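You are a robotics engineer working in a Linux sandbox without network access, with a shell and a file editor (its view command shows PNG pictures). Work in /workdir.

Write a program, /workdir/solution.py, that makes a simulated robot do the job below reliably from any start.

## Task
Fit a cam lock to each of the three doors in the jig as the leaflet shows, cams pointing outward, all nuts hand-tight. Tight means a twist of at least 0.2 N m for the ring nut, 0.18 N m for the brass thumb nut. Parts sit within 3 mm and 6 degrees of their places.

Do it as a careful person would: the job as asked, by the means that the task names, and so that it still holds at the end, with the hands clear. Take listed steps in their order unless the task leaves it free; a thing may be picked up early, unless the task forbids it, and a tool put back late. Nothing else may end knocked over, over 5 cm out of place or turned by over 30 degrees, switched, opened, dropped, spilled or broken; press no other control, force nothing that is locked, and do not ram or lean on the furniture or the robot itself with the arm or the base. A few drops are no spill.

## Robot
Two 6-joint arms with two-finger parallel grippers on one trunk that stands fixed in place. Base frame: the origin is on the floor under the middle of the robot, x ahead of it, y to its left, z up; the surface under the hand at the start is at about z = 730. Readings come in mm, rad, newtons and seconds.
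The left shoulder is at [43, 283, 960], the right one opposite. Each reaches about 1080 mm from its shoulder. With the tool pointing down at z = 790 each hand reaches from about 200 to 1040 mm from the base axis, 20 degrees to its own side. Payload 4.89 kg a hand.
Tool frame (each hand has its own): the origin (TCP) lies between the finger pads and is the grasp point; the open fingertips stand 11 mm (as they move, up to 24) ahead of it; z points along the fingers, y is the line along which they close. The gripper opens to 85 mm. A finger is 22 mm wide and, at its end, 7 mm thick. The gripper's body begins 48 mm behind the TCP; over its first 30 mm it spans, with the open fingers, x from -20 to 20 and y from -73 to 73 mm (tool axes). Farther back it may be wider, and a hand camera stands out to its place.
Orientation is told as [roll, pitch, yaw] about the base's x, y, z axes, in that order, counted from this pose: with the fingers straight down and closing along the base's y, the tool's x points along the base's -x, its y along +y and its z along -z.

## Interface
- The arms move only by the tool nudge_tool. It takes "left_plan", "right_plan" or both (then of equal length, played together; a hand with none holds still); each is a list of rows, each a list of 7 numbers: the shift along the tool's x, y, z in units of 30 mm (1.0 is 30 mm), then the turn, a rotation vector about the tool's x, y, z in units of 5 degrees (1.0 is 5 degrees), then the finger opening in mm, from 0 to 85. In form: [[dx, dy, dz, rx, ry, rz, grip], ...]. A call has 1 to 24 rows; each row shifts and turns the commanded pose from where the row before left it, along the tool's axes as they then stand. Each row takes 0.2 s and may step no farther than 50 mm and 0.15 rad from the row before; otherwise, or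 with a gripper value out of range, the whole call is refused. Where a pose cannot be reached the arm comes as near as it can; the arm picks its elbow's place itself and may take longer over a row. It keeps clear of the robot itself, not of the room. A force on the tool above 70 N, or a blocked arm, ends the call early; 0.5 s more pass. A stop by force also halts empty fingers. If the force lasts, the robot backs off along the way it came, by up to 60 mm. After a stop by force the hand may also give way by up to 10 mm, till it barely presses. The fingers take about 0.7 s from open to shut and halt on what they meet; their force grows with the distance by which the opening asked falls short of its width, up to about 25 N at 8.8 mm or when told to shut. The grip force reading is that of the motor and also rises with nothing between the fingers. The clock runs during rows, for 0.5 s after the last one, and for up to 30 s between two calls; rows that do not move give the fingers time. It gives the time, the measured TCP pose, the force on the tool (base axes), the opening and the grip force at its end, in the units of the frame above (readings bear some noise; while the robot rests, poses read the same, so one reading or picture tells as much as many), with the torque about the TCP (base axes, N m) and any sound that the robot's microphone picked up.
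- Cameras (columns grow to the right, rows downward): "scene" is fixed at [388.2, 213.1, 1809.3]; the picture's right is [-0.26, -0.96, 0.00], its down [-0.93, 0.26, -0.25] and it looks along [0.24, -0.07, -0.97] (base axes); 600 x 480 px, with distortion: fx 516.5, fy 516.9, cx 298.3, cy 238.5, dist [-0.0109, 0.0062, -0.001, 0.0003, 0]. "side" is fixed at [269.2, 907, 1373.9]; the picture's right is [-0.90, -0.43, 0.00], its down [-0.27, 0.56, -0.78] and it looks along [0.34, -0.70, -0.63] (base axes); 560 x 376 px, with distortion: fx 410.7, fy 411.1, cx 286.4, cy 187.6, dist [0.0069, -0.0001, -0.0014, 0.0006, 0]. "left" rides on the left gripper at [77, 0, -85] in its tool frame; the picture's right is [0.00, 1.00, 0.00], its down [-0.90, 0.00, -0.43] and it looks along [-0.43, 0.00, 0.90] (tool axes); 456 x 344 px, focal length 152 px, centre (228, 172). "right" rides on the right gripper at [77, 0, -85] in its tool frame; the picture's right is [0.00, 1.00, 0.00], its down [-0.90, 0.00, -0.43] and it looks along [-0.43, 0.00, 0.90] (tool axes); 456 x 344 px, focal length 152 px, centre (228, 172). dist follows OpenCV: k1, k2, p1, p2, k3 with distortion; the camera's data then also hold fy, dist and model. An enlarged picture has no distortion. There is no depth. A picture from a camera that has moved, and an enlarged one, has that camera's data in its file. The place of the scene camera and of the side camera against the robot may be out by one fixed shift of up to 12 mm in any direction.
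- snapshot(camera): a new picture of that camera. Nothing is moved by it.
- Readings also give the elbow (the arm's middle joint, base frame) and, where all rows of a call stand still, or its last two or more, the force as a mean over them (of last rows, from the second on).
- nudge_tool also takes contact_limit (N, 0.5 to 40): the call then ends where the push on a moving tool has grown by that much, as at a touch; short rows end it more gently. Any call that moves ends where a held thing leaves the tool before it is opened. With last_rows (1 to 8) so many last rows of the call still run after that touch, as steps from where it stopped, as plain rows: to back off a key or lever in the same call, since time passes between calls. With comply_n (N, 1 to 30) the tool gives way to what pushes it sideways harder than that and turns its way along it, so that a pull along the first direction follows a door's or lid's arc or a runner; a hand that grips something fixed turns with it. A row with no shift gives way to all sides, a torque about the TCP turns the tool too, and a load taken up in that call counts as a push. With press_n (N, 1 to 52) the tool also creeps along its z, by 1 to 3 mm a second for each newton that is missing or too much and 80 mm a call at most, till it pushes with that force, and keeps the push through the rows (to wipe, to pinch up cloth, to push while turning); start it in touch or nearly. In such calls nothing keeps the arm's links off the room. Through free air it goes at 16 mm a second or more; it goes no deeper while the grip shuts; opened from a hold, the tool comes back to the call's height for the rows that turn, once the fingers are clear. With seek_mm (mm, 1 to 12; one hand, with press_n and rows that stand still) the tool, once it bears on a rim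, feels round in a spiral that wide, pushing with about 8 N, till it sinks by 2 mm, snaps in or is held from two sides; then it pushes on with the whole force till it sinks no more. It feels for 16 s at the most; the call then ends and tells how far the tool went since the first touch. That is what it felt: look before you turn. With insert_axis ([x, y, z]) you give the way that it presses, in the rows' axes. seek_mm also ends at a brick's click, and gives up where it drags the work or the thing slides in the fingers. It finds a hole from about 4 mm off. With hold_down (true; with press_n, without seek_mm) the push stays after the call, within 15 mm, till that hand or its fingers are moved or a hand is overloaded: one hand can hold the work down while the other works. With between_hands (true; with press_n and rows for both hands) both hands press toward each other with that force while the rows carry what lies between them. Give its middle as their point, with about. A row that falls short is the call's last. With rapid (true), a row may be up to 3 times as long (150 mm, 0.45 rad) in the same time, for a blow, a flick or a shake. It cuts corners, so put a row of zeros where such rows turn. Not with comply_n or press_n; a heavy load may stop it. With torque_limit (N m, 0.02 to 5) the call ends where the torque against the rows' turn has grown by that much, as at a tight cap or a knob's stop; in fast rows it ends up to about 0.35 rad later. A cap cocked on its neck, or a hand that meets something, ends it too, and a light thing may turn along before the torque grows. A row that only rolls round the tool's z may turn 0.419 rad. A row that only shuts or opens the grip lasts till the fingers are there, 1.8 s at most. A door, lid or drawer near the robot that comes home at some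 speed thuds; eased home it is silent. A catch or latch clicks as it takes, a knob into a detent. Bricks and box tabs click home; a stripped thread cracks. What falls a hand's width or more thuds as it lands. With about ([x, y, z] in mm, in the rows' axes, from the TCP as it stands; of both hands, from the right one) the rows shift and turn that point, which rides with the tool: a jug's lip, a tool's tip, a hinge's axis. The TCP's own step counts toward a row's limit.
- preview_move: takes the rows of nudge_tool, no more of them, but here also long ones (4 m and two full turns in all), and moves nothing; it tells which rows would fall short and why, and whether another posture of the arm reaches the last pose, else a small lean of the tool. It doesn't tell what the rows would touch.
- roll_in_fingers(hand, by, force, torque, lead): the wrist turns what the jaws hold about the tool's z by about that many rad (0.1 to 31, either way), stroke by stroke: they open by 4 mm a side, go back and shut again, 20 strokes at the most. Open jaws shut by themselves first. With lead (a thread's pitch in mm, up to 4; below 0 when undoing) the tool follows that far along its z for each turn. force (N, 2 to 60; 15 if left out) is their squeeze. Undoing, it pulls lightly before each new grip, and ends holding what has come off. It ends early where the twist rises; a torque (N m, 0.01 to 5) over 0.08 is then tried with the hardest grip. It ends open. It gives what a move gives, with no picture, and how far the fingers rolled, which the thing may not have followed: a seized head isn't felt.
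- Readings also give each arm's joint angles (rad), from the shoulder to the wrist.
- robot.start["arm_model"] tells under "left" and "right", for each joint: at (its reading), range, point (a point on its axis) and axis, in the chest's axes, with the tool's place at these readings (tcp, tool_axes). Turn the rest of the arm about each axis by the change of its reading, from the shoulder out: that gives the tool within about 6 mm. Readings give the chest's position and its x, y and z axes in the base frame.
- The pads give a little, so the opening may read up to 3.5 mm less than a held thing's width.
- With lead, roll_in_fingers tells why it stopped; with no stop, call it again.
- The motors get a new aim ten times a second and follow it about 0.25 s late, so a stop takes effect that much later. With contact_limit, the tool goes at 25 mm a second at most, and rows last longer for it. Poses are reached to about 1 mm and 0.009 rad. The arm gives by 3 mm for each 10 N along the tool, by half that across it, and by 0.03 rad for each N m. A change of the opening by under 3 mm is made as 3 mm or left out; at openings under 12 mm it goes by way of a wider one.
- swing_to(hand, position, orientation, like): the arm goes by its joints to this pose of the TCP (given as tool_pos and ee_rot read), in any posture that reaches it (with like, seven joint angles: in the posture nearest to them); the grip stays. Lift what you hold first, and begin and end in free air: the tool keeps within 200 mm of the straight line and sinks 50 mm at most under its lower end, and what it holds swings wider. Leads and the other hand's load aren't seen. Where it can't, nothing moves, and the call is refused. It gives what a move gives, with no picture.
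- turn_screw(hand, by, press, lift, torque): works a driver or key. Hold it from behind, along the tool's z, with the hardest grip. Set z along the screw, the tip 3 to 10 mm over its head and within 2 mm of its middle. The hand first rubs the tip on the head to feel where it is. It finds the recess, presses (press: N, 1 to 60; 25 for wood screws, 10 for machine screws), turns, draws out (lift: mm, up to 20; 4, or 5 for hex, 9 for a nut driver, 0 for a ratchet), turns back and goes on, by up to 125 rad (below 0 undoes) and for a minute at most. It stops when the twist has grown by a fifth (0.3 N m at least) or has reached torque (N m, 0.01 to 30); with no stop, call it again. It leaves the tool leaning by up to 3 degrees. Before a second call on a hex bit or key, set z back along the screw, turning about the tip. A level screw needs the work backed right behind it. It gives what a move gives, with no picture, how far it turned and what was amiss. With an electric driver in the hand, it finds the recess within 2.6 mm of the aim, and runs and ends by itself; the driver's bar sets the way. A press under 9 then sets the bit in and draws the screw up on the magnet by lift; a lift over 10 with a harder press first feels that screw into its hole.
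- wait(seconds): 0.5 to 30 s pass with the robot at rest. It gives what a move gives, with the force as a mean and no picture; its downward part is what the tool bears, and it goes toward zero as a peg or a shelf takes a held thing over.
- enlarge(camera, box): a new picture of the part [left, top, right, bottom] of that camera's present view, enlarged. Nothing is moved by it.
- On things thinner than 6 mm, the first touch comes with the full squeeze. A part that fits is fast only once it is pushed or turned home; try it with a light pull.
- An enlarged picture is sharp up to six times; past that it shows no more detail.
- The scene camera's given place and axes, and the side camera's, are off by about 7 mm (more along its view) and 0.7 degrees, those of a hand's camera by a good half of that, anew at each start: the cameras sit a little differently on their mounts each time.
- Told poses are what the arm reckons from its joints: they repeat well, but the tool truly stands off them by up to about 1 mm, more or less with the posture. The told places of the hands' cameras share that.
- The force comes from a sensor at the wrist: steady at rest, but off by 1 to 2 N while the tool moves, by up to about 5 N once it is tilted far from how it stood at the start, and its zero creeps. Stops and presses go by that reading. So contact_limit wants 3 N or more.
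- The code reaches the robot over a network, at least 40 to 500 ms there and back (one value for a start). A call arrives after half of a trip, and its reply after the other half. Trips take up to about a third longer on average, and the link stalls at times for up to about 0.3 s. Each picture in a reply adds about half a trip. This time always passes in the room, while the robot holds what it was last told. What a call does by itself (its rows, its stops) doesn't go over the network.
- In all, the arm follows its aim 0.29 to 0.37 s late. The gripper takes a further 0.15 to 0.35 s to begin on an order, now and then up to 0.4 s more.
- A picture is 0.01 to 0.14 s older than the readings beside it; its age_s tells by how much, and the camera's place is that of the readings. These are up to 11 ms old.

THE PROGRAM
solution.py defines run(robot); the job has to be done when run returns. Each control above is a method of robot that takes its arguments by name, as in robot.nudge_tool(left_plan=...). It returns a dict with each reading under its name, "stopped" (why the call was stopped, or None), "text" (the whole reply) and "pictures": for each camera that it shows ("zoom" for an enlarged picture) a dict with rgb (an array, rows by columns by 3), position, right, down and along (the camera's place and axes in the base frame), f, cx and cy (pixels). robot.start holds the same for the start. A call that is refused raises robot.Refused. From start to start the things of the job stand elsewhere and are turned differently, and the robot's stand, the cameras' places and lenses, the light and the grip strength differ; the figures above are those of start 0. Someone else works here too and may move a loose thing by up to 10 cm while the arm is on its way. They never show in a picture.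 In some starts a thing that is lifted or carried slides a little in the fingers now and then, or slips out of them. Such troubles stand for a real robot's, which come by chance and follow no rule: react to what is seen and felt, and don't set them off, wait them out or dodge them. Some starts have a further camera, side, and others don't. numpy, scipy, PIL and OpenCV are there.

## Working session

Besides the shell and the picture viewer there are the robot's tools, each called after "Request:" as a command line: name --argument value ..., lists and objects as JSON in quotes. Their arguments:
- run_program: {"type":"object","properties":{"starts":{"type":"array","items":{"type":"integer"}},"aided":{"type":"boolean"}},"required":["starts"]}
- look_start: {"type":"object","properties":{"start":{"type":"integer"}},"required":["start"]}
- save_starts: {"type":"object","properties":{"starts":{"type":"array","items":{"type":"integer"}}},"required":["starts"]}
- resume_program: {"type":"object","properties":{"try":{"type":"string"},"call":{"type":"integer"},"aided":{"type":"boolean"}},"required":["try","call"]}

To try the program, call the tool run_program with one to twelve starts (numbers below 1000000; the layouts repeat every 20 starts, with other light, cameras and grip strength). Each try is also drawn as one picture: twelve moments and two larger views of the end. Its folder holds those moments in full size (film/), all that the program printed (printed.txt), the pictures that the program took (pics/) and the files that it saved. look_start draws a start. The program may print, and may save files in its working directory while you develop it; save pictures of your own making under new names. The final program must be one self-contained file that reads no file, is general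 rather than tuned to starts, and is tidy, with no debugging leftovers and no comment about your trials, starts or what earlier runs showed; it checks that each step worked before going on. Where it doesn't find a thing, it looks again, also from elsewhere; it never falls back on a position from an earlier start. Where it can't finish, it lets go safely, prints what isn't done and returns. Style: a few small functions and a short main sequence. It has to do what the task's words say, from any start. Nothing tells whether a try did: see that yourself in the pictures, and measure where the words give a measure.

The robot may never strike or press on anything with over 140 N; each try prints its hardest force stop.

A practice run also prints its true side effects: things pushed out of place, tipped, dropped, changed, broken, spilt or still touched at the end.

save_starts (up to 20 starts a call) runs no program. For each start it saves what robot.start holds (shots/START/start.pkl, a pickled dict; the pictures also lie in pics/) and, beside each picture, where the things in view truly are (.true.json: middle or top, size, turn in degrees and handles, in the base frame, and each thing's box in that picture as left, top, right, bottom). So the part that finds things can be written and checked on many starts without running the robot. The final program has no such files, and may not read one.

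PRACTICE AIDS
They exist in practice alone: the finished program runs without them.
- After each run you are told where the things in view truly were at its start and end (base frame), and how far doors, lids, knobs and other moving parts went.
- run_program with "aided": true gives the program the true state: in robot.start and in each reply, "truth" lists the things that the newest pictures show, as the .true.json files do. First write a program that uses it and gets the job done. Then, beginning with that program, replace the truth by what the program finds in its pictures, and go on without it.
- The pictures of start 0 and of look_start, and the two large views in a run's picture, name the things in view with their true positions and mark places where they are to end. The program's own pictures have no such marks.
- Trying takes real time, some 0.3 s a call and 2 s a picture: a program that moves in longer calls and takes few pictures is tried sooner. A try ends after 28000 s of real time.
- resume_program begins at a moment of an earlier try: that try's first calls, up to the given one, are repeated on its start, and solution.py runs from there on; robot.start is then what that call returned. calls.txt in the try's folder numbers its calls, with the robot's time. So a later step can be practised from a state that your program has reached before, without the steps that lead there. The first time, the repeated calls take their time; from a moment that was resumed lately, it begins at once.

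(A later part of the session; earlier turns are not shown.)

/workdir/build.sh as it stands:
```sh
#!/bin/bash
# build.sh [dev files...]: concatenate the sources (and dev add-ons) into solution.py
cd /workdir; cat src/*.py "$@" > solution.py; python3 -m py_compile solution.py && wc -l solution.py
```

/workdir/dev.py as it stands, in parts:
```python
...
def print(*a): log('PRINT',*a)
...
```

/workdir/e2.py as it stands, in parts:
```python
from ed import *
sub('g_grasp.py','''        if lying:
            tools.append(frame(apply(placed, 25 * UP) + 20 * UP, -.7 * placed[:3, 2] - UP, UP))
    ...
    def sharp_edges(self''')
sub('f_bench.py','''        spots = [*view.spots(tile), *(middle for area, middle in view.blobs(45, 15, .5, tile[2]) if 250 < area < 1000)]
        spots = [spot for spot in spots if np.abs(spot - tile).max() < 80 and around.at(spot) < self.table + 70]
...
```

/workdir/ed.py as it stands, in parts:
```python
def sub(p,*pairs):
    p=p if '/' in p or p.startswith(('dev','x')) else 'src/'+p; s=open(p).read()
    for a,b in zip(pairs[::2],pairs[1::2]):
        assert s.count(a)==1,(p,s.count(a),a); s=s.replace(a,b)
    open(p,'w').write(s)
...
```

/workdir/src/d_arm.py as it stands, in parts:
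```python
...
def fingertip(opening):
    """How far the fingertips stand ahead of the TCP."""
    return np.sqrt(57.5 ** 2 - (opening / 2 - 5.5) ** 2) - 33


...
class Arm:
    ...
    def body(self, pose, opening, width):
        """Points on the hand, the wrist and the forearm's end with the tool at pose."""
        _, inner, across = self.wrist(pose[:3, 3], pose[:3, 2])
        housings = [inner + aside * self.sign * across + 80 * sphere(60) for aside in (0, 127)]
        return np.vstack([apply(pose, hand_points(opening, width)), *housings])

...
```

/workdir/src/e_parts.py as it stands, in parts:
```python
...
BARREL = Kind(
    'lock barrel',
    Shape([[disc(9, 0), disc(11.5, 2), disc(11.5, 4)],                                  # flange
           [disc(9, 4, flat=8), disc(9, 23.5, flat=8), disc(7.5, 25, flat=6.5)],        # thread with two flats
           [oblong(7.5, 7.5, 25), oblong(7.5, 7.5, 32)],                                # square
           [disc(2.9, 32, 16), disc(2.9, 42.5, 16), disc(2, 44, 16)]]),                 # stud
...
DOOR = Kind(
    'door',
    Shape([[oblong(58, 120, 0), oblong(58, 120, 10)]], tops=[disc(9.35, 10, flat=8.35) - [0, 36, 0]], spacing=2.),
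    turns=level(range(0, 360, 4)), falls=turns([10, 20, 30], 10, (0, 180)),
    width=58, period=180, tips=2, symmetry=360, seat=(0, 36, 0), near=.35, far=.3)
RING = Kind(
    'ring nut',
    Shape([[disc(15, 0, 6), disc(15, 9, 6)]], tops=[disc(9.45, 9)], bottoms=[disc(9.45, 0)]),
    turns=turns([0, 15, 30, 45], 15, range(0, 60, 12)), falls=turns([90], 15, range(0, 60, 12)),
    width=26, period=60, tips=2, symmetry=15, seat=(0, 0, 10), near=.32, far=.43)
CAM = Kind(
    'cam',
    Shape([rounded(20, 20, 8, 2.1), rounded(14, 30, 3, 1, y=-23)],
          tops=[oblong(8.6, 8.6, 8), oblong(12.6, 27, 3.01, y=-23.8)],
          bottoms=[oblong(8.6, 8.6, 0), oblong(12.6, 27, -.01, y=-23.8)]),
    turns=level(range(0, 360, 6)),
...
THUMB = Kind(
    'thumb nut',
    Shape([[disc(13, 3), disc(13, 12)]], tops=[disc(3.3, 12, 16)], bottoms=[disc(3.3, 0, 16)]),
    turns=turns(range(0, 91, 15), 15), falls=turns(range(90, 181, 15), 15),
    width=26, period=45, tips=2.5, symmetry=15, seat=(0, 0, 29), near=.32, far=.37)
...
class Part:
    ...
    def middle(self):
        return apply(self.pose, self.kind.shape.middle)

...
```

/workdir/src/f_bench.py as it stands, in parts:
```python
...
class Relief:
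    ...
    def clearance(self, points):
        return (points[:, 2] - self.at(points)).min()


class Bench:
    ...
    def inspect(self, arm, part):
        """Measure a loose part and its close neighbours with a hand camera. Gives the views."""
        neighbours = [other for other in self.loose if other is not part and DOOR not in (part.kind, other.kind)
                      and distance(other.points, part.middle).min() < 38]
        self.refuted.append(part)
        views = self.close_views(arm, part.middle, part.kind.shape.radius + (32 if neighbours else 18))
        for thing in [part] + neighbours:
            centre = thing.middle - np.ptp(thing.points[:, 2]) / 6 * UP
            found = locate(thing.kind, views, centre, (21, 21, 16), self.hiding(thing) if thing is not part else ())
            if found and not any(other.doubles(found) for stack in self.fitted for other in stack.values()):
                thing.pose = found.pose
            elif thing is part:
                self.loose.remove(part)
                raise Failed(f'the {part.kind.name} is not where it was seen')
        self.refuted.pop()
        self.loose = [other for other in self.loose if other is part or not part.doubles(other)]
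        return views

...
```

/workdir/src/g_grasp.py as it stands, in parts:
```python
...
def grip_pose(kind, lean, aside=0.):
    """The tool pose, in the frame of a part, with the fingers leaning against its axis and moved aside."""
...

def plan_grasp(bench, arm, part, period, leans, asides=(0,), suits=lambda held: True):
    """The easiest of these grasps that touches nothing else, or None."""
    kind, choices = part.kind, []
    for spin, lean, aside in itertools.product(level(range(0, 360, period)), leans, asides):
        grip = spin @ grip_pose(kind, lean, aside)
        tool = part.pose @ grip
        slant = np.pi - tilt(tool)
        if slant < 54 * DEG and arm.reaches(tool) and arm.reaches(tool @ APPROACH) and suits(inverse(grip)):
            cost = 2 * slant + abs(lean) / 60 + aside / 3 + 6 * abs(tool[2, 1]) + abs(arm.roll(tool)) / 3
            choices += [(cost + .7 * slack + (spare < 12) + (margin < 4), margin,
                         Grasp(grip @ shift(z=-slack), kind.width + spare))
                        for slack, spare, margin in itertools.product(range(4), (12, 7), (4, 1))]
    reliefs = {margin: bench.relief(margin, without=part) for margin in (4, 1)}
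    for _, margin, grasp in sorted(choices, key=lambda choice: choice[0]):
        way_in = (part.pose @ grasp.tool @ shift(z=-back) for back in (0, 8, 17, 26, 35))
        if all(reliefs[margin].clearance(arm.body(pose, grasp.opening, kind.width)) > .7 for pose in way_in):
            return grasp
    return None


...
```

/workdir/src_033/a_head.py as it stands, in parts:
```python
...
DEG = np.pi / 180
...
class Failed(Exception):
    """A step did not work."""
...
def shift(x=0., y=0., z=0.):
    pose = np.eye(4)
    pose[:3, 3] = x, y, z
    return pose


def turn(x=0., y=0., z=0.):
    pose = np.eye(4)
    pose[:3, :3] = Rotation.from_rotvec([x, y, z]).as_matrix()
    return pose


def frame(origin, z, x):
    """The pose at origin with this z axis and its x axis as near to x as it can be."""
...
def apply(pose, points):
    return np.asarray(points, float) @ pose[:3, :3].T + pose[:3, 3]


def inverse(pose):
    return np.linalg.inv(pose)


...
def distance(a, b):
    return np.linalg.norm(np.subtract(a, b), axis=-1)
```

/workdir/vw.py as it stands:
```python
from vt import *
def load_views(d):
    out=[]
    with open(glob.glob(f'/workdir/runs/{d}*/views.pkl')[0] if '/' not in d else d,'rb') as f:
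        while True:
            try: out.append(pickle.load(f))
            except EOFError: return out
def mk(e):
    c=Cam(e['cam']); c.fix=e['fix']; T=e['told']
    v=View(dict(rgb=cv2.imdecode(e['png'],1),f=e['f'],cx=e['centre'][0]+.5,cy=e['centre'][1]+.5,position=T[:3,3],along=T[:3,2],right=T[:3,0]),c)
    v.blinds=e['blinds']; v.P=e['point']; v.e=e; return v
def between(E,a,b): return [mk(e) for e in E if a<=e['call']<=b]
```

```bash
cd /workdir && cat off.py | head -30; cat > t70.py <<'E'
import off
from off import *
def bite(kind,grip):
    x,y,z=apply(inverse(grip),kind.shape.points).T
    return np.minimum(11-abs(x),fingertip(kind.width)-z)[abs(y)>kind.width/2-1].max(initial=-99)
for kind in (BARREL,DOOR,RING,CAM,THUMB):
    print(kind.name)
    for spin in ([0,40,90] if kind is BARREL else [0,180] if kind is CAM else [0]):
      for lean in (0,-30,18,36,48,66,72,90,114,-90,138,144,162,180):
        print('  spin',spin,'lean',lean,[[round(bite(kind,turn(z=spin*DEG)@grip_pose(kind,lean,a)@shift(z=-s)),1) for s in (0,3)] for a in (0,4,7)])
E
OMP_NUM_THREADS=1 python3 t70.py | sed 's/np.float64//g; s/[()]//g'
```

```text
from vw import *
import os
os.chdir('/workdir/tmp'); _p=print
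exec(open('/workdir/dev.py').read().replace("def print(*a): log('PRINT',*a)","")); OUT=sys.stdout; os.chdir('/workdir')
class Dummy: start=None; Refused=Exception
def offline(path): return begin(Dummy,glob.glob('/workdir/runs/'+path)[0])
def relief_im(b,c,r=150,m=1):
    h=b.relief(m).heights; i,j=(c[:2]-Relief.CORNER).astype(int)
    return cv2.resize(cv2.applyColorMap(np.clip((h[i-r:i+r,j-r:j+r][::-1,::-1]-b.table)*3,0,255).astype(np.uint8),cv2.COLORMAP_TURBO)[...,::-1],None,fx=2,fy=2,interpolation=0)
lock barrel
  spin 0 lean 0 [[10.6, 10.6], [10.9, 10.9], [9.3, 9.3]]
  spin 0 lean -30 [[10.8, 9.9], [10.5, 8.9], [9.4, 7.5]]
  spin 0 lean 18 [[10.9, 10.7], [10.6, 9.8], [10.9, 9.5]]
  spin 0 lean 36 [[10.9, 9.3], [9.9, 8.8], [8.8, 6.9]]
  spin 0 lean 48 [[9.9, 8.2], [10.0, 8.1], [7.8, 7.0]]
  spin 0 lean 66 [[8.4, 7.0], [9.6, 7.0], [8.2, 6.6]]
  spin 0 lean 72 [[8.2, 6.7], [9.7, 6.7], [8.4, 6.7]]
  spin 0 lean 90 [[7.2, 5.3], [8.3, 5.3], [8.3, 5.3]]
  spin 0 lean 114 [[8.6, 6.5], [7.3, 5.3], [6.3, 4.3]]
  spin 0 lean -90 [[7.2, 5.3], [8.3, 5.3], [8.3, 5.3]]
  spin 0 lean 138 [[10.9, 10.9], [10.8, 9.0], [7.8, 7.8]]
  spin 0 lean 144 [[10.9, 10.9], [11.0, 9.1], [8.0, 8.0]]
  spin 0 lean 162 [[11.0, 11.0], [10.7, 9.8], [8.3, 8.3]]
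  spin 0 lean 180 [[11.0, 11.0], [10.9, 10.8], [11.0, 11.0]]
  spin 40 lean 0 [[10.9, 10.9], [10.7, 10.7], [9.3, 9.3]]
  spin 40 lean -30 [[10.8, 9.9], [11.0, 9.8], [10.5, 8.7]]
  spin 40 lean 18 [[11.0, 10.9], [11.0, 11.0], [10.7, 10.0]]
  spin 40 lean 36 [[10.8, 9.2], [11.0, 8.9], [9.8, 8.0]]
  spin 40 lean 48 [[10.0, 8.1], [10.2, 8.1], [9.1, 7.2]]
  spin 40 lean 66 [[9.0, 6.9], [9.6, 6.9], [8.3, 6.6]]
  spin 40 lean 72 [[8.8, 6.6], [9.6, 6.6], [7.8, 6.6]]
  spin 40 lean 90 [[7.9, 5.3], [8.3, 5.3], [8.3, 5.3]]
  spin 40 lean 114 [[8.9, 7.1], [7.7, 5.8], [7.0, 4.7]]
  spin 40 lean -90 [[7.9, 5.3], [8.3, 5.3], [8.3, 5.3]]
  spin 40 lean 138 [[10.9, 10.9], [10.8, 9.5], [7.8, 7.8]]
  spin 40 lean 144 [[10.9, 10.9], [10.9, 9.5], [7.9, 7.9]]
  spin 40 lean 162 [[11.0, 11.0], [10.9, 10.3], [8.2, 8.2]]
  spin 40 lean 180 [[10.9, 10.9], [10.9, 10.9], [10.9, 10.9]]
  spin 90 lean 0 [[10.6, 10.6], [10.9, 10.9], [9.3, 9.3]]
  spin 90 lean -30 [[10.8, 9.9], [11.0, 9.8], [10.5, 8.6]]
  spin 90 lean 18 [[10.9, 10.7], [11.0, 11.0], [10.9, 10.0]]
  spin 90 lean 36 [[10.9, 9.3], [10.9, 8.8], [9.7, 8.0]]
  spin 90 lean 48 [[9.9, 8.2], [10.1, 8.1], [9.0, 7.1]]
  spin 90 lean 66 [[8.4, 7.0], [9.6, 7.0], [8.0, 6.6]]
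  spin 90 lean 72 [[8.2, 6.7], [9.7, 6.7], [8.4, 6.7]]
  spin 90 lean 90 [[7.2, 5.3], [8.3, 5.3], [8.3, 5.3]]
  spin 90 lean 114 [[8.6, 6.5], [7.3, 5.3], [6.3, 4.3]]
  spin 90 lean -90 [[7.2, 5.3], [8.3, 5.3], [8.3, 5.3]]
  spin 90 lean 138 [[10.9, 10.9], [10.8, 9.0], [7.8, 7.8]]
  spin 90 lean 144 [[10.9, 10.9], [11.0, 9.1], [8.0, 8.0]]
  spin 90 lean 162 [[11.0, 11.0], [10.7, 9.8], [8.3, 8.3]]
  spin 90 lean 180 [[11.0, 11.0], [10.9, 10.8], [11.0, 11.0]]
door
  spin 0 lean 0 [[8.0, 5.0], [8.0, 5.0], [8.0, 5.0]]
  spin 0 lean -30 [[5.4, 3.4], [4.4, 2.4], [3.1, 1.4]]
  spin 0 lean 18 [[6.2, 3.8], [5.0, 2.8], [4.4, 2.0]]
  spin 0 lean 36 [[5.2, 3.4], [4.0, 2.2], [2.7, 1.0]]
  spin 0 lean 48 [[5.3, 3.7], [3.4, 2.0], [1.7, 0.4]]
  spin 0 lean 66 [[6.0, 5.1], [2.8, 2.0], [0.8, -0.2]]
  spin 0 lean 72 [[6.2, 5.6], [2.9, 2.2], [1.0, -0.1]]
  spin 0 lean 90 [[8.0, 8.0], [4.0, 4.0], [1.0, 1.0]]
  spin 0 lean 114 [[10.7, 10.7], [10.7, 10.7], [11.0, 11.0]]
  spin 0 lean -90 [[8.0, 8.0], [4.0, 4.0], [1.0, 1.0]]
  spin 0 lean 138 [[5.2, 3.7], [7.4, 5.7], [8.7, 7.1]]
  spin 0 lean 144 [[5.7, 3.9], [6.9, 5.1], [8.1, 6.3]]
  spin 0 lean 162 [[6.1, 3.7], [7.3, 4.9], [7.9, 5.5]]
  spin 0 lean 180 [[8.0, 5.0], [8.0, 5.0], [8.0, 5.0]]
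ring nut
  spin 0 lean 0 [[7.0, 4.0], [7.0, 4.0], [7.0, 4.0]]
  spin 0 lean -30 [[5.1, 2.9], [3.6, 1.6], [2.5, 0.6]]
  spin 0 lean 18 [[5.5, 3.1], [4.4, 2.3], [3.8, 1.4]]
  spin 0 lean 36 [[5.0, 3.0], [3.2, 1.5], [2.1, 0.2]]
  spin 0 lean 48 [[4.7, 3.5], [2.6, 1.3], [1.2, -0.4]]
  spin 0 lean 66 [[5.1, 4.3], [2.5, 1.5], [0.4, -0.5]]
  spin 0 lean 72 [[5.5, 4.7], [2.5, 1.8], [0.3, -0.5]]
  spin 0 lean 90 [[7.0, 7.0], [3.0, 3.0], [0.0, 0.0]]
  spin 0 lean 114 [[11.0, 9.0], [8.5, 7.8], [5.5, 5.5]]
  spin 0 lean -90 [[7.0, 7.0], [3.0, 3.0], [0.0, 0.0]]
  spin 0 lean 138 [[4.9, 3.1], [6.8, 5.0], [8.0, 5.5]]
  spin 0 lean 144 [[5.0, 3.2], [6.7, 4.8], [7.8, 4.8]]
  spin 0 lean 162 [[5.5, 3.1], [6.4, 3.6], [6.6, 3.6]]
  spin 0 lean 180 [[7.0, 4.0], [7.0, 4.0], [7.0, 4.0]]
cam
  spin 0 lean 0 [[6.4, 3.4], [6.8, 4.0], [7.0, 4.0]]
  spin 0 lean -30 [[4.5, 3.2], [3.0, 1.1], [2.1, 0.0]]
  spin 0 lean 18 [[5.0, 3.3], [4.1, 1.7], [3.2, 1.1]]
  spin 0 lean 36 [[4.5, 3.3], [2.8, 0.9], [1.6, -0.2]]
  spin 0 lean 48 [[4.3, 3.2], [2.2, 0.9], [0.6, -0.8]]
  spin 0 lean 66 [[4.6, 3.8], [1.9, 1.0], [-0.0, -1.1]]
  spin 0 lean 72 [[5.1, 4.3], [2.0, 1.3], [-0.4, -1.0]]
  spin 0 lean 90 [[7.0, 7.0], [3.0, 3.0], [0.0, 0.0]]
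  spin 0 lean 114 [[10.9, 10.4], [8.7, 8.7], [5.7, 5.7]]
  spin 0 lean -90 [[7.0, 7.0], [3.0, 3.0], [0.0, 0.0]]
  spin 0 lean 138 [[4.2, 2.7], [6.2, 4.7], [7.7, 6.1]]
  spin 0 lean 144 [[4.5, 2.6], [6.2, 4.9], [7.9, 5.2]]
  spin 0 lean 162 [[4.9, 2.8], [6.1, 3.7], [6.7, 3.7]]
  spin 0 lean 180 [[6.4, 3.4], [6.8, 4.0], [7.0, 4.0]]
  spin 180 lean 0 [[6.4, 3.4], [6.8, 4.0], [7.0, 4.0]]
  spin 180 lean -30 [[4.5, 3.2], [3.0, 1.1], [2.1, 0.0]]
  spin 180 lean 18 [[5.0, 3.3], [4.1, 1.7], [3.2, 1.1]]
  spin 180 lean 36 [[4.5, 3.3], [2.8, 0.9], [1.6, -0.2]]
  spin 180 lean 48 [[4.3, 3.2], [2.2, 0.9], [0.6, -0.8]]
  spin 180 lean 66 [[4.6, 3.8], [1.9, 1.0], [-0.0, -1.1]]
  spin 180 lean 72 [[5.1, 4.3], [2.0, 1.3], [-0.4, -1.0]]
  spin 180 lean 90 [[7.0, 7.0], [3.0, 3.0], [0.0, 0.0]]
  spin 180 lean 114 [[10.9, 10.4], [8.7, 8.7], [5.7, 5.7]]
  spin 180 lean -90 [[7.0, 7.0], [3.0, 3.0], [0.0, 0.0]]
  spin 180 lean 138 [[4.2, 2.7], [6.2, 4.7], [7.7, 6.1]]
  spin 180 lean 144 [[4.5, 2.6], [6.2, 4.9], [7.9, 5.2]]
  spin 180 lean 162 [[4.9, 2.8], [6.1, 3.7], [6.7, 3.7]]
  spin 180 lean 180 [[6.4, 3.4], [6.8, 4.0], [7.0, 4.0]]
thumb nut
  spin 0 lean 0 [[9.5, 6.5], [9.5, 6.5], [8.2, 6.5]]
  spin 0 lean -30 [[6.3, 3.3], [5.5, 3.3], [4.2, 2.5]]
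  spin 0 lean 18 [[7.4, 4.4], [6.4, 4.1], [5.8, 3.4]]
  spin 0 lean 36 [[5.9, 2.9], [5.0, 2.9], [3.7, 2.0]]
  spin 0 lean 48 [[5.6, 2.6], [4.4, 2.6], [2.9, 1.4]]
  spin 0 lean 66 [[6.1, 3.1], [4.4, 3.1], [2.3, 1.4]]
  spin 0 lean 72 [[6.4, 3.4], [4.4, 3.4], [2.2, 1.4]]
  spin 0 lean 90 [[7.2, 4.2], [5.5, 4.2], [2.5, 2.5]]
  spin 0 lean 114 [[8.1, 6.2], [6.9, 5.0], [6.3, 3.9]]
  spin 0 lean -90 [[7.2, 4.2], [5.5, 4.2], [2.5, 2.5]]
  spin 0 lean 138 [[4.6, 2.7], [5.7, 2.7], [5.7, 2.7]]
  spin 0 lean 144 [[4.5, 2.2], [5.2, 2.2], [5.2, 2.2]]
  spin 0 lean 162 [[5.0, 2.0], [5.0, 2.0], [5.0, 2.0]]
  spin 0 lean 180 [[6.5, 3.5], [6.5, 3.5], [6.5, 3.5]]
```

```bash
cd /workdir && python3 - <<'E'
from ed import *
sub('g_grasp.py','''def plan_grasp(bench''','''def bite(kind, tool):
    """How far the pads reach over the gripped faces of a part, with the tool at this pose in its frame."""
    x, y, z = apply(inverse(tool), kind.shape.points).T
    return np.minimum(11 - abs(x), fingertip(kind.width) - z)[abs(y) > kind.width / 2 - 1].max()


def plan_grasp(bench''',
'''    """The easiest of these grasps that touches nothing else, or None."""''','''    """The easiest of these grasps that holds well and touches nothing else, or None."""''',
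'''        if all(reliefs[margin].clearance(arm.body(pose, grasp.opening, kind.width)) > .7 for pose in way_in):
            return grasp''','''        clear = (reliefs[margin].clearance(arm.body(pose, grasp.opening, kind.width)) > .7 for pose in way_in)
        if bite(kind, grasp.tool) > 2.4 and all(clear):
            return grasp''')
sub('f_bench.py','''                raise Failed(f'the {part.kind.name} is not where it was seen')
        self.refuted.pop()''','''                raise Failed(f'the {part.kind.name} is not where it was seen')
            elif distance(thing.middle[:2], part.middle[:2]) < 30:      # a piece of the part was taken for it
                self.loose.remove(thing)
        self.refuted.pop()''')
E
grep -n "missing()" src/*.py; sed -n 1,200p dev.py
```

```text
src/f_bench.py:289:        if rivals or part.kind not in self.missing() or self.nearest(part.middle).effort(part.middle) > 830:
src/f_bench.py:298:        for kind in [kind for kind in self.missing() if kind is not DOOR]:
src/f_bench.py:337:            if self.missing() and arm.reaches(lookout) and self.spare_height(arm, [lookout], self.relief(8)) > 0:
src/f_bench.py:351:            if set(self.missing()) - {DOOR}:
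src/f_bench.py:354:        self.verify(self.sweep(tiles[::-1] if DOOR in self.missing() else tiles))
src/f_bench.py:356:            if self.missing() and part in self.loose:       # a missing part may have been taken for this one

# ======== DEV ========
import pickle, time, traceback, os, sys, builtins
def print(*a): log('PRINT',*a)
np.set_printoptions(precision=2,suppress=True,linewidth=220)
OUT=open('out.txt','w'); CALLS=[0]; CLOCK=[0]; TRUTH={}; VIEWS=[]; G={}
def log(*a):
    builtins.print('%d %.0f'%(CALLS[0],CLOCK[0]),*[round(float(x),2) if isinstance(x,(float,np.floating)) else x for x in a],file=OUT,flush=True)
def pp(T): return '%s t%.1f y%.1f'%(T[:3,3].round(1),tilt(T)/DEG,yaw(T)/DEG)
def extra(r): return [l for l in r['text'].split('\n') if l.strip() and not l.startswith(('left_','right_','chest','clock','left joints','right joints'))]
class Spy:
    def __init__(s,robot): s._r=robot; s.start=robot.start; s.Refused=robot.Refused
    def __getattr__(s,name):
        f=getattr(s._r,name)
        def g(**kw):
            CALLS[0]+=1; r=f(**kw); CLOCK[0]=r.get('clock',CLOCK[0])
            if r.get('truth'): TRUTH['last']=r['truth']
            x=[l.replace("the force on the tool changed by as much as was asked; the commanded pose now lies on the row's line, as far along as the tool got",'CONTACT') for l in extra(r)]
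            if name not in('enlarge','snapshot') and (x or name!='nudge_tool'): log('  >',name,{k:v for k,v in kw.items() if 'plan' not in k},x)
            return r
        return g
def truth_near(kind,P):
    name={'lock barrel':'barrel','door':'pigeon'}.get(kind.name,kind.name)
    T=[t for t in TRUTH.get('last',[]) if name in t['name']]
    if not T: return None
    t=min(T,key=lambda t:distance(t['centre'],P)); return 'true d%s y%s t%s'%((np.array(t['centre'])-P).round(1),t['yaw'],t['tilt'])
def ppp(p): return '%s %s t%.1f y%.1f | %s'%(p.kind.name,p.middle.round(1),tilt(p.pose)/DEG,yaw(p.pose)/DEG,truth_near(p.kind,p.middle))
def state(arm): return '%s F%s T%s w%.1f/%.0f'%(arm.tool[:3,3],arm.read('wrist_force'),arm.read('ft_torque'),arm.width,arm.read('grasp_force'))
KINDS={k.name:k for k in (BARREL,DOOR,RING,CAM,THUMB)}
def pk(p): return p and (p.kind.name,p.pose,p.hue)
def upk(t): return t and Part(KINDS[t[0]],t[1],t[2])
def save_state(b,name):
    pickle.dump(dict(jig=b.jig,hues=b.hues,table=b.table,fixtures=b.fixtures,working=b.working and b.working.side,call=CALLS[0],start=G['start'],
        loose=[pk(p) for p in b.loose],fitted=[[pk(p) for p in st.values()] for st in b.fitted],arms=[(a.reply,a.grip,pk(a.part),a.held) for a in b.arms],
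        cams=[(c.fix,c.mounts) for c in [b.scene]+[a.camera for a in b.arms]]),open('state_%d.pkl'%CALLS[0],'wb'))
    log('STATE',name)
def hull_of(fx):
    c=np.vstack(fx[:101]); return ConvexHull(np.vstack([c,c*[1,1,0]])).equations-[0,0,0,12]
def begin(robot,path=None):
    robot=Spy(robot); d=path and pickle.load(open(path,'rb'))
    if d: robot.start=d['start']
    G['start']={k:v for k,v in robot.start.items() if k!='truth'}; b=G['bench']=Bench(robot)
    if d:
        b.jig,b.hues,b.table,b.fixtures=d['jig'],d['hues'],d['table'],d['fixtures']; CALLS[0]=d['call']; b.leaflet=hull_of(b.fixtures)
        b.working={a.side:a for a in b.arms}.get(d['working']); b.loose=[upk(t) for t in d['loose']]
        b.fitted=[{KINDS[t[0]]:upk(t) for t in st} for st in d['fitted']]
        for a,(r,g,p,h) in zip(b.arms,d['arms']): a.reply,a.grip,a.part,a.held=r,g,upk(p),h
        for c,(f,m) in zip([b.scene]+[a.camera for a in b.arms],d['cams']): c.fix,c.mounts=f,m
    return b
def after(owner,name,note):
    f=getattr(owner,name) if owner else globals()[name]
    def g(*a,**k):
        r=f(*a,**k); note(r,*a,**k); return r
    setattr(owner,name,g) if owner else globals().__setitem__(name,g)
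def _look(v,cam,point,radius):
    pickle.dump(dict(call=CALLS[0],cam=cam.name,told=v.told,fix=cam.fix,f=v.f,centre=v.centre,blinds=v.blinds,point=point,tool=cam.carrier,
        png=cv2.imencode('.png',v.rgb)[1],by=sys._getframe(2).f_code.co_name,truth=TRUTH.get('last')),VIEWFILE); VIEWFILE.flush()
VIEWFILE=open('views.pkl','wb'); after(Camera,'look',_look)
after(None,'best_fit',lambda r,*a,**k:G.setdefault('fits',[]).append(round(float(r[1]),2)))
def fits(n=3): f=G.get('fits',[])[-n:]; G['fits']=[]; return f
after(None,'locate',lambda r,kind,*a,**k:log('locate',ppp(r) if r else kind.name+' NONE',fits(1)))
after(None,'plan_grasp',lambda r,b,arm,part,*a,**k:log('plan',arm.side,r and 'open %d lean %.0f slant %.0f roll %.0f tip %s'%(r.opening,180-tilt(r.tool)/DEG,180-tilt(part.pose@r.tool)/DEG,arm.roll(part.pose@r.tool)/DEG,apply(r.tool,[0,0,fingertip(part.kind.width)]).round(1))))
after(None,'pick_up',lambda r,b,arm,*a:(log('picked',state(arm)),G.__setitem__('held',arm.held)))
after(None,'check_hold',lambda r,arm:log('hold',apply(arm.held,arm.part.kind.shape.middle)-apply(G.get('held',arm.held),arm.part.kind.shape.middle),rotation_vector(arm.held@inverse(G.get('held',arm.held)))/DEG,fits(2),'w',arm.width))
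after(None,'put_down',lambda r,b,arm:log('put down',ppp(b.loose[-1])))
after(None,'sight_seat',lambda r,b,arm,st:log('seat',*['%s y%.1f'%((T-b.seat(arm.part.kind,st))[:3,3],wrap(yaw(T)-yaw(b.jig))/DEG) for T in r],fits(1)))
after(None,'mount',lambda r,b,arm,st:log('mounted, gap',height_over(arm,b.seat(arm.part.kind,st)),state(arm)))
def _survey(r,b,*a):
    TRUTH['last']=b.robot.snapshot(camera='scene').get('truth') or []
    bad=[]
    for p in b.loose:
        T=[t for t in TRUTH['last'] if {'lock barrel':'barrel','door':'pigeon'}.get(p.kind.name,p.kind.name) in t['name']]
        if T and min(distance(t['centre'][:2],p.middle[:2]) for t in T)>6: bad.append(ppp(p))
    log('survey',len(b.loose),'missing',[k.name for k in b.missing()],'bad',bad)
after(Bench,'survey',_survey)
def stack(b,st,cam):
    T=b.robot.snapshot(camera=cam).get('truth') or []
    jig=[t for t in T if 'jig' in t['name']]; y0=jig[0]['yaw'] if jig else yaw(b.jig)/DEG
    P=b.seat(BARREL,st)[:3,3]
    T={t['name'].split()[-1] if 'nut' not in t['name'] else t['name'].split()[0]:t for t in T if distance(t['centre'][:2],P[:2])<45}
    return ' '.join('%s z%.0f y%.0f%s'%(k,t['centre'][2],wrap(t['yaw']-y0,180 if k=='barrel' else 360),' t%d'%t['tilt'] if t['tilt'] else '') for k,t in T.items() if k!='jig')
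def _spin(r,arm,angle,*a,**k):
    if arm.grip==0: log('spin %.0f'%(angle/DEG),'z%.1f'%arm.tool[2,3],'F',arm.read('wrist_force'),'T%.2f w%.1f'%(twist(arm),arm.width))
after(Arm,'spin',_spin)
after(None,'barrel_error',lambda r,b,arm,st:log('barrel err',r/DEG,fits(1),truth_near(BARREL,b.fitted[st][BARREL].middle),'jig %.1f'%(yaw(b.jig)/DEG)))
after(None,'tighten',lambda r,arm,kind,idle:log('TIGHT',kind.name,twist(arm)-idle,arm.width,arm.read('grasp_force')))
after(Bench,'get_bearings',lambda r,b:(G.__setitem__('bench',b),save_state(b,'bearings')))
after(Bench,'route',lambda r,b,arm,s,g,rel:r or log('ROUTE none',arm.side,s[:3,3],g[:3,3]))
_fit=fit
def fit(b,kind,st,begun):
    log('=====',kind.name,st,begun and 'begun'); _fit(b,kind,st,begun); log('DONE',kind.name,st,stack(b,st,b.working.side)); save_state(b,'done')
after(None,'plan_shove',lambda r,b,arm,part:log('shove plan',arm.side,r and [pp(x) for x in r[:2]]))
after(None,'shove',lambda r,b,arm,part,*a:log('shoved',ppp(part)))
```

```bash
cd /workdir && ./build.sh dev.py x8.py && awk 'length>120{print FILENAME": "FNR}' src/*.py
```

```text
1760 solution.py
```

Request:
run_program --starts '[140,158]' --aided true

```text
start 140: the program ran to its end; ended at 1927 s after 991 calls; force stops 0; side effects: none; picture: runs/037_start140/film.png
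truly, at the start (base frame, mm): door jig middle [613.0, 162.0, 742.0], turned 9.0 degrees; lock barrel middle [698.0, 67.0, 738.0], turned -79.0 degrees; red pigeonhole door middle [638.0, 521.0, 752.0], turned -103.0 degrees; lock cam middle [696.0, -18.0, 749.0], turned -90.0 degrees; lock barrel middle [760.0, 2.0, 760.0], turned 132.0 degrees; yellow pigeonhole door middle [618.0, 436.0, 752.0], turned -103.0 degrees; lock cam middle [696.0, -80.0, 749.0], turned -90.0 degrees; lock barrel middle [780.0, -84.0, 760.0], turned 34.0 degrees; blue pigeonhole door middle [657.0, 607.0, 752.0], turned -103.0 degrees; lock cam middle [696.0, -142.0, 749.0], turned -90.0 degrees; ring nut middle [568.0, -92.0, 742.0], turned -70.0 degrees; brass thumb nut middle [572.0, -18.0, 744.0], turned -90.0 degrees; ring nut middle [627.0, -80.0, 742.0], turned -90.0 degrees; brass thumb nut middle [564.0, 30.0, 738.0], turned 11.0 degrees; ring nut middle [627.0, -142.0, 742.0], turned -90.0 degrees; brass thumb nut middle [572.0, -142.0, 744.0], turned -90.0 degrees
truly, at the end (base frame, mm): door jig middle [613.0, 162.0, 742.0], turned 9.0 degrees; lock barrel middle [698.0, 67.0, 738.0], turned -79.0 degrees; red pigeonhole door middle [638.0, 521.0, 752.0], turned -103.0 degrees; lock cam middle [696.0, -18.0, 749.0], turned -90.0 degrees; lock barrel middle [760.0, 2.0, 760.0], turned 131.0 degrees; yellow pigeonhole door middle [618.0, 436.0, 752.0], turned -103.0 degrees; lock cam middle [696.0, -80.0, 749.0], turned -90.0 degrees; lock barrel middle [780.0, -84.0, 760.0], turned 34.0 degrees; blue pigeonhole door middle [657.0, 607.0, 752.0], turned -103.0 degrees; lock cam middle [486.0, -223.0, 734.0], turned -80.0 degrees; ring nut middle [568.0, -92.0, 742.0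], turned -70.0 degrees; brass thumb nut middle [572.0, -18.0, 744.0], turned -90.0 degrees; ring nut middle [627.0, -80.0, 742.0], turned -90.0 degrees; brass thumb nut middle [565.0, 30.0, 738.0], turned 11.0 degrees; ring nut middle [627.0, -142.0, 742.0], turned -90.0 degrees; brass thumb nut middle [572.0, -142.0, 744.0], turned -90.0 degrees

start 158: the program ran to its end; ended at 210 s after 87 calls; force stops 0; side effects: none; picture: runs/037_start158/film.png
truly, at the start (base frame, mm): door jig middle [633.0, 163.0, 742.0], turned -9.0 degrees; lock barrel middle [757.0, -118.0, 760.0], turned -90.0 degrees; red pigeonhole door middle [667.0, 437.0, 752.0], turned -73.0 degrees; lock cam middle [696.0, -118.0, 749.0], turned -90.0 degrees; lock barrel middle [757.0, -180.0, 760.0], turned -90.0 degrees; yellow pigeonhole door middle [692.0, 353.0, 752.0], turned -73.0 degrees; lock cam middle [696.0, -180.0, 749.0], turned -90.0 degrees; lock barrel middle [823.0, -280.0, 738.0], turned 164.0 degrees; blue pigeonhole door middle [641.0, 521.0, 752.0], turned -73.0 degrees; lock cam middle [696.0, -242.0, 749.0], turned -90.0 degrees; ring nut middle [631.0, -60.0, 734.0], turned -27.0 degrees; brass thumb nut middle [689.0, -42.0, 736.0], turned 177.0 degrees; ring nut middle [627.0, -180.0, 742.0], turned -90.0 degrees; brass thumb nut middle [567.0, -166.0, 744.0], turned -171.0 degrees; ring nut middle [704.0, -286.0, 740.0], turned 177.0 degrees; brass thumb nut middle [617.0, -262.0, 744.0], turned -64.0 degrees
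truly, at the end (base frame, mm): door jig middle [633.0, 163.0, 742.0], turned -9.0 degrees; lock barrel middle [757.0, -118.0, 760.0], turned -90.0 degrees; red pigeonhole door middle [667.0, 437.0, 752.0], turned -73.0 degrees; lock cam middle [696.0, -118.0, 749.0], turned -90.0 degrees; lock barrel middle [757.0, -180.0, 760.0], turned -90.0 degrees; yellow pigeonhole door middle [692.0, 353.0, 752.0], turned -73.0 degrees; lock cam middle [696.0, -180.0, 749.0], turned -90.0 degrees; lock barrel middle [823.0, -280.0, 738.0], turned 164.0 degrees; blue pigeonhole door middle [641.0, 521.0, 752.0], turned -73.0 degrees; lock cam middle [467.0, -242.0, 734.0], turned -80.0 degrees; ring nut middle [631.0, -60.0, 734.0], turned -27.0 degrees; brass thumb nut middle [689.0, -42.0, 736.0], turned 177.0 degrees; ring nut middle [627.0, -180.0, 742.0], turned -90.0 degrees; brass thumb nut middle [567.0, -166.0, 744.0], turned -171.0 degrees; ring nut middle [704.0, -286.0, 740.0], turned 177.0 degrees; brass thumb nut middle [617.0, -262.0, 744.0], turned -64.0 degrees
```

```bash
cd /workdir; grep -v "  > " runs/037_start140/out.txt | cut -c1-190 | head -120; tail -8 runs/037_start158/out.txt | cut -c1-200
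```

```text
62 112 survey 15 missing [] bad []
63 112 STATE bearings
69 137 locate cam [ 696.1 -141.4  748. ] t3.7 y-90.5 | true d[-0.1 -0.6  1. ] y-90.0 t0 [0.51]
69 137 plan right open 32 lean 0 slant 4 roll 14 tip [0.  0.  0.5]
77 154 picked [ 709.9 -139.9  769.9] F[ 0.2 -0.3  0.1] T[0.04 0.04 0.01] w20.5/43
77 154 ===== drop 0 [ 18.76 -10.33   2.  ] 160.72
94 176 survey 15 missing [] bad []
100 201 locate cam [ 712.8 -164.8  741.2] t2.7 y71.1 | true d[ 0.2 -0.2  0.8] y71.0 t0 [0.48]
100 201 plan right None
100 201 plan right None
100 201 plan left None
100 201 plan right None
100 201 plan left None
100 201 plan right None
100 201 plan left None
100 201 plan right None
100 201 plan left None
100 201 plan right None
100 201 plan left None
100 201 shove plan right ['[ 742.1 -148.6  763.7] t180.0 y-140.0', '[ 674.7 -205.1  763.7] t180.0 y-140.0']
106 223 shoved cam [ 663.  -207.2  741.3] t2.7 y71.1 | true d[20.  14.2 -3.3] y75.0 t25
112 230 locate cam [ 682.9 -192.8  736.6] t26.3 y74.2 | true d[ 0.1 -0.2  1.4] y75.0 t25 [0.42]
112 230 plan right None
112 230 plan right None
112 230 plan left None
112 230 plan right None
112 230 plan left None
112 230 plan right None
112 230 plan left None
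112 230 plan right None
112 230 plan left None
112 230 plan right None
112 230 plan left None
112 230 shove plan right ['[ 675.7 -160.3  763.7] t180.0 y-170.0', '[ 681.8 -194.6  763.7] t180.0 y-170.0']
119 249 shoved cam [ 687.2 -218.1  737.1] t26.3 y74.2 | true d[-4.2 24.1 -3.1] y84.0 t0
125 256 locate cam [ 682.7 -193.8  733.3] t2.6 y84.5 | true d[ 0.3 -0.2  0.7] y84.0 t0 [0.5]
125 256 plan right None
125 256 plan right None
125 256 plan left None
125 256 plan right None
125 256 plan left None
125 256 plan right None
125 256 plan left None
125 256 plan right None
125 256 plan left None
125 256 plan right None
125 256 plan left None
125 256 shove plan right ['[ 723.1 -194.3  756.7] t180.0 y-170.0', '[ 581.2 -219.3  756.7] t180.0 y-170.0']
136 294 shoved cam [ 549.8 -217.1  733.9] t2.6 y84.5 | true d[70.2 13.1  0.1] y40.0 t0
142 301 locate cam NONE [0.11]
142 301 PRINT the cam is not where it was seen
187 361 locate cam [695.8 -79.1 747.7] t2.9 y-90.5 | true d[ 0.2 -0.9  1.3] y-90.0 t0 [0.48]
187 361 locate lock barrel NONE [0.15]
193 371 locate cam [696.  -17.2 747.6] t1.6 y-90.1 | true d[-0.  -0.8  1.4] y-90.0 t0 [0.49]
199 379 locate cam [ 620.3 -203.9  732.6] t1.6 y40.1 | true d[-0.3 -0.1  1.4] y40.0 t0 [0.5]
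199 379 locate lock barrel NONE [0.13]
298 577 locate lock barrel NONE [0.15]
304 585 locate lock barrel NONE [0.17]
310 595 locate lock barrel [697.9  67.2 738.2] t100.3 y-67.6 | true d[ 0.1 -0.2 -0.2] y-79.0 t100 [0.42]
311 595 survey 15 missing [] bad []
317 605 locate cam [ 620.1 -203.9  734. ] t1.7 y40.0 | true d[-0.1 -0.1 -0. ] y40.0 t0 [0.5]
317 605 plan left None
317 605 plan left None
317 605 plan right open 27 lean 30 slant 32 roll 44 tip [0.  0.  8.6]
325 624 locate cam [ 619.9 -203.9  733.3] t1.2 y39.6 | true d[ 0.1 -0.1  0.7] y40.0 t0 [0.44]
325 624 plan right None
325 624 plan right None
325 624 plan left None
325 624 plan right None
325 624 plan left None
325 624 plan right None
325 624 plan left None
325 624 plan right None
325 624 plan left None
325 624 shove plan right ['[ 645.3 -196.4  756.7] t180.0 y-150.0', '[ 590.2 -228.2  756.7] t180.0 y-150.0']
335 650 shoved cam [ 571.5 -232.3  733.4] t1.2 y39.6 | true d[48.5 27.3  0.6] y40.0 t0
343 667 locate cam NONE [0.08]
343 667 PRINT the cam is not where it was seen
389 748 locate cam [696.  -79.1 747.7] t3.0 y-90.5 | true d[-0.  -0.9  1.3] y-90.0 t0 [0.5]
396 764 locate lock barrel [698.   67.2 738. ] t100.2 y-82.2 | true d[ 0.  -0.2 -0. ] y-79.0 t100 [0.41]
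403 782 locate cam [695.7 -17.3 748.2] t1.2 y-90.3 | true d[ 0.3 -0.7  0.8] y-90.0 t0 [0.48]
409 791 locate cam [ 620.  -204.1  733. ] t1.6 y39.8 | true d[ 0.  -0.9  1. ] y40.0 t0 [0.46]
410 791 survey 15 missing [] bad []
416 800 locate cam [ 620.  -204.   733.1] t1.1 y39.6 | true d[ 0.  -1.   0.9] y40.0 t0 [0.45]
416 800 plan right None
416 800 plan right None
416 800 plan left None
416 800 plan right None
416 800 plan left None
416 800 plan right None
416 800 plan left None
416 800 plan right None
416 800 plan left None
416 800 plan right None
416 800 plan left None
416 800 shove plan right ['[ 645.3 -196.5  756.7] t180.0 y-150.0', '[ 590.4 -228.2  756.7] t180.0 y-150.0']
426 826 shoved cam [ 571.9 -231.2  733. ] t1.1 y39.6 | true d[48.1 26.2  1. ] y40.0 t0
432 833 locate cam NONE [0.11]
432 833 PRINT the cam is not where it was seen
477 912 locate cam [696.  -79.1 747.8] t3.0 y-90.1 | true d[ 0.  -0.9  1.2] y-90.0 t0 [0.5]
484 929 locate lock barrel [697.8  67.3 738.4] t100.3 y-78.0 | true d[ 0.2 -0.3 -0.4] y-79.0 t100 [0.39]
491 946 locate cam [695.8 -17.2 748.1] t1.9 y-90.2 | true d[ 0.2 -0.8  0.9] y-90.0 t0 [0.47]
497 955 locate cam [ 619.4 -204.5  733.3] t1.6 y39.8 | true d[ 0.6 -0.5  0.7] y40.0 t0 [0.45]
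498 955 survey 15 missing [] bad []
504 964 locate cam [ 619.3 -204.5  733.1] t1.4 y39.9 | true d[ 0.7 -0.5  0.9] y40.0 t0 [0.41]
504 964 plan right None
504 964 plan right open 27 lean 36 slant 37 roll 41 tip [0.  0.  9.4]
512 983 picked [ 620.7 -205.1  757.4] F[-0.4  0.1  0.7] T[-0.14 -0.14 -0.06] w19.8/43
516 994 put down cam [ 594.3 -242.3  733. ] t0.4 y80.1 | true d[ 0.7 -0.7  1. ] y80.0 t0
522 1002 locate cam [ 594.4 -242.   733.2] t3.3 y81.0 | true d[ 0.6 -1.   0.8] y80.0 t0 [0.46]
522 1002 plan right open 32 lean 0 slant 3 roll 16 tip [0.  0.  2.5]
530 1018 picked [ 580.9 -239.   757.1] F[-0.6  0.1  0.5] T[-0.02 -0.03  0.03] w19.8/43
532 1021 hold [-0.01 -0.07 -0.08] [-0.   -0.52  0.02] [0.39, 0.39] w 19.8
532 1021 PRINT fetched at attempt 4
532 1021 ===== drop 1 [ 19.04 -13.04   2.  ] 0.82
581 1117 locate cam [695.8 -79.1 747.8] t2.4 y-90.6 | true d[ 0.2 -0.9  1.2] y-90.0 t0 [0.47]
588 1134 locate lock barrel [697.6  67.5 738.6] t100.5 y-92.1 | true d[ 0.4 -0.5 -0.6] y-79.0 t100 [0.41]
595 1151 locate cam [695.8 -17.1 747.8] t1.4 y-89.9 | true d[ 0.2 -0.9  1.2] y-90.0 t0 [0.47]
601 1160 locate cam [ 682.9 -160.9  740.8] t2.9 y-90.3 | true d[ 0.1 -1.1  1.2] y-90.0 t0 [0.47]
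602 1160 survey 15 missing [] bad []
68 119 STATE bearings
74 158 locate cam [ 696.2 -242.1  748.7] t4.8 y-90.8 | true d[-0.2  0.1  0.3] y-90.0 t0 [0.48]
74 158 locate ring nut [ 704.1 -286.6  740.2] t23.7 y54.4 | true d[-0.1  0.6 -0.2] y177.0 t24 [0.51]
74 158 plan right open 32 lean 0 slant 5 roll 7 tip [0.  0.  1.5]
82 176 picked [ 709.9 -241.3  770.8] F[0.9 0.5 0.9] T[-0.04  0.09  0.01] w20.5/34
82 176 no place
84 202   > nudge_tool {'contact_limit': 4} ['stopped in row 11 (right hand): CONTACT']
86 206 put down cam [ 467.  -242.8  733.9] t0.2 y-80.1 | true d[-0.   0.8  0.1] y-80.0 t0
```

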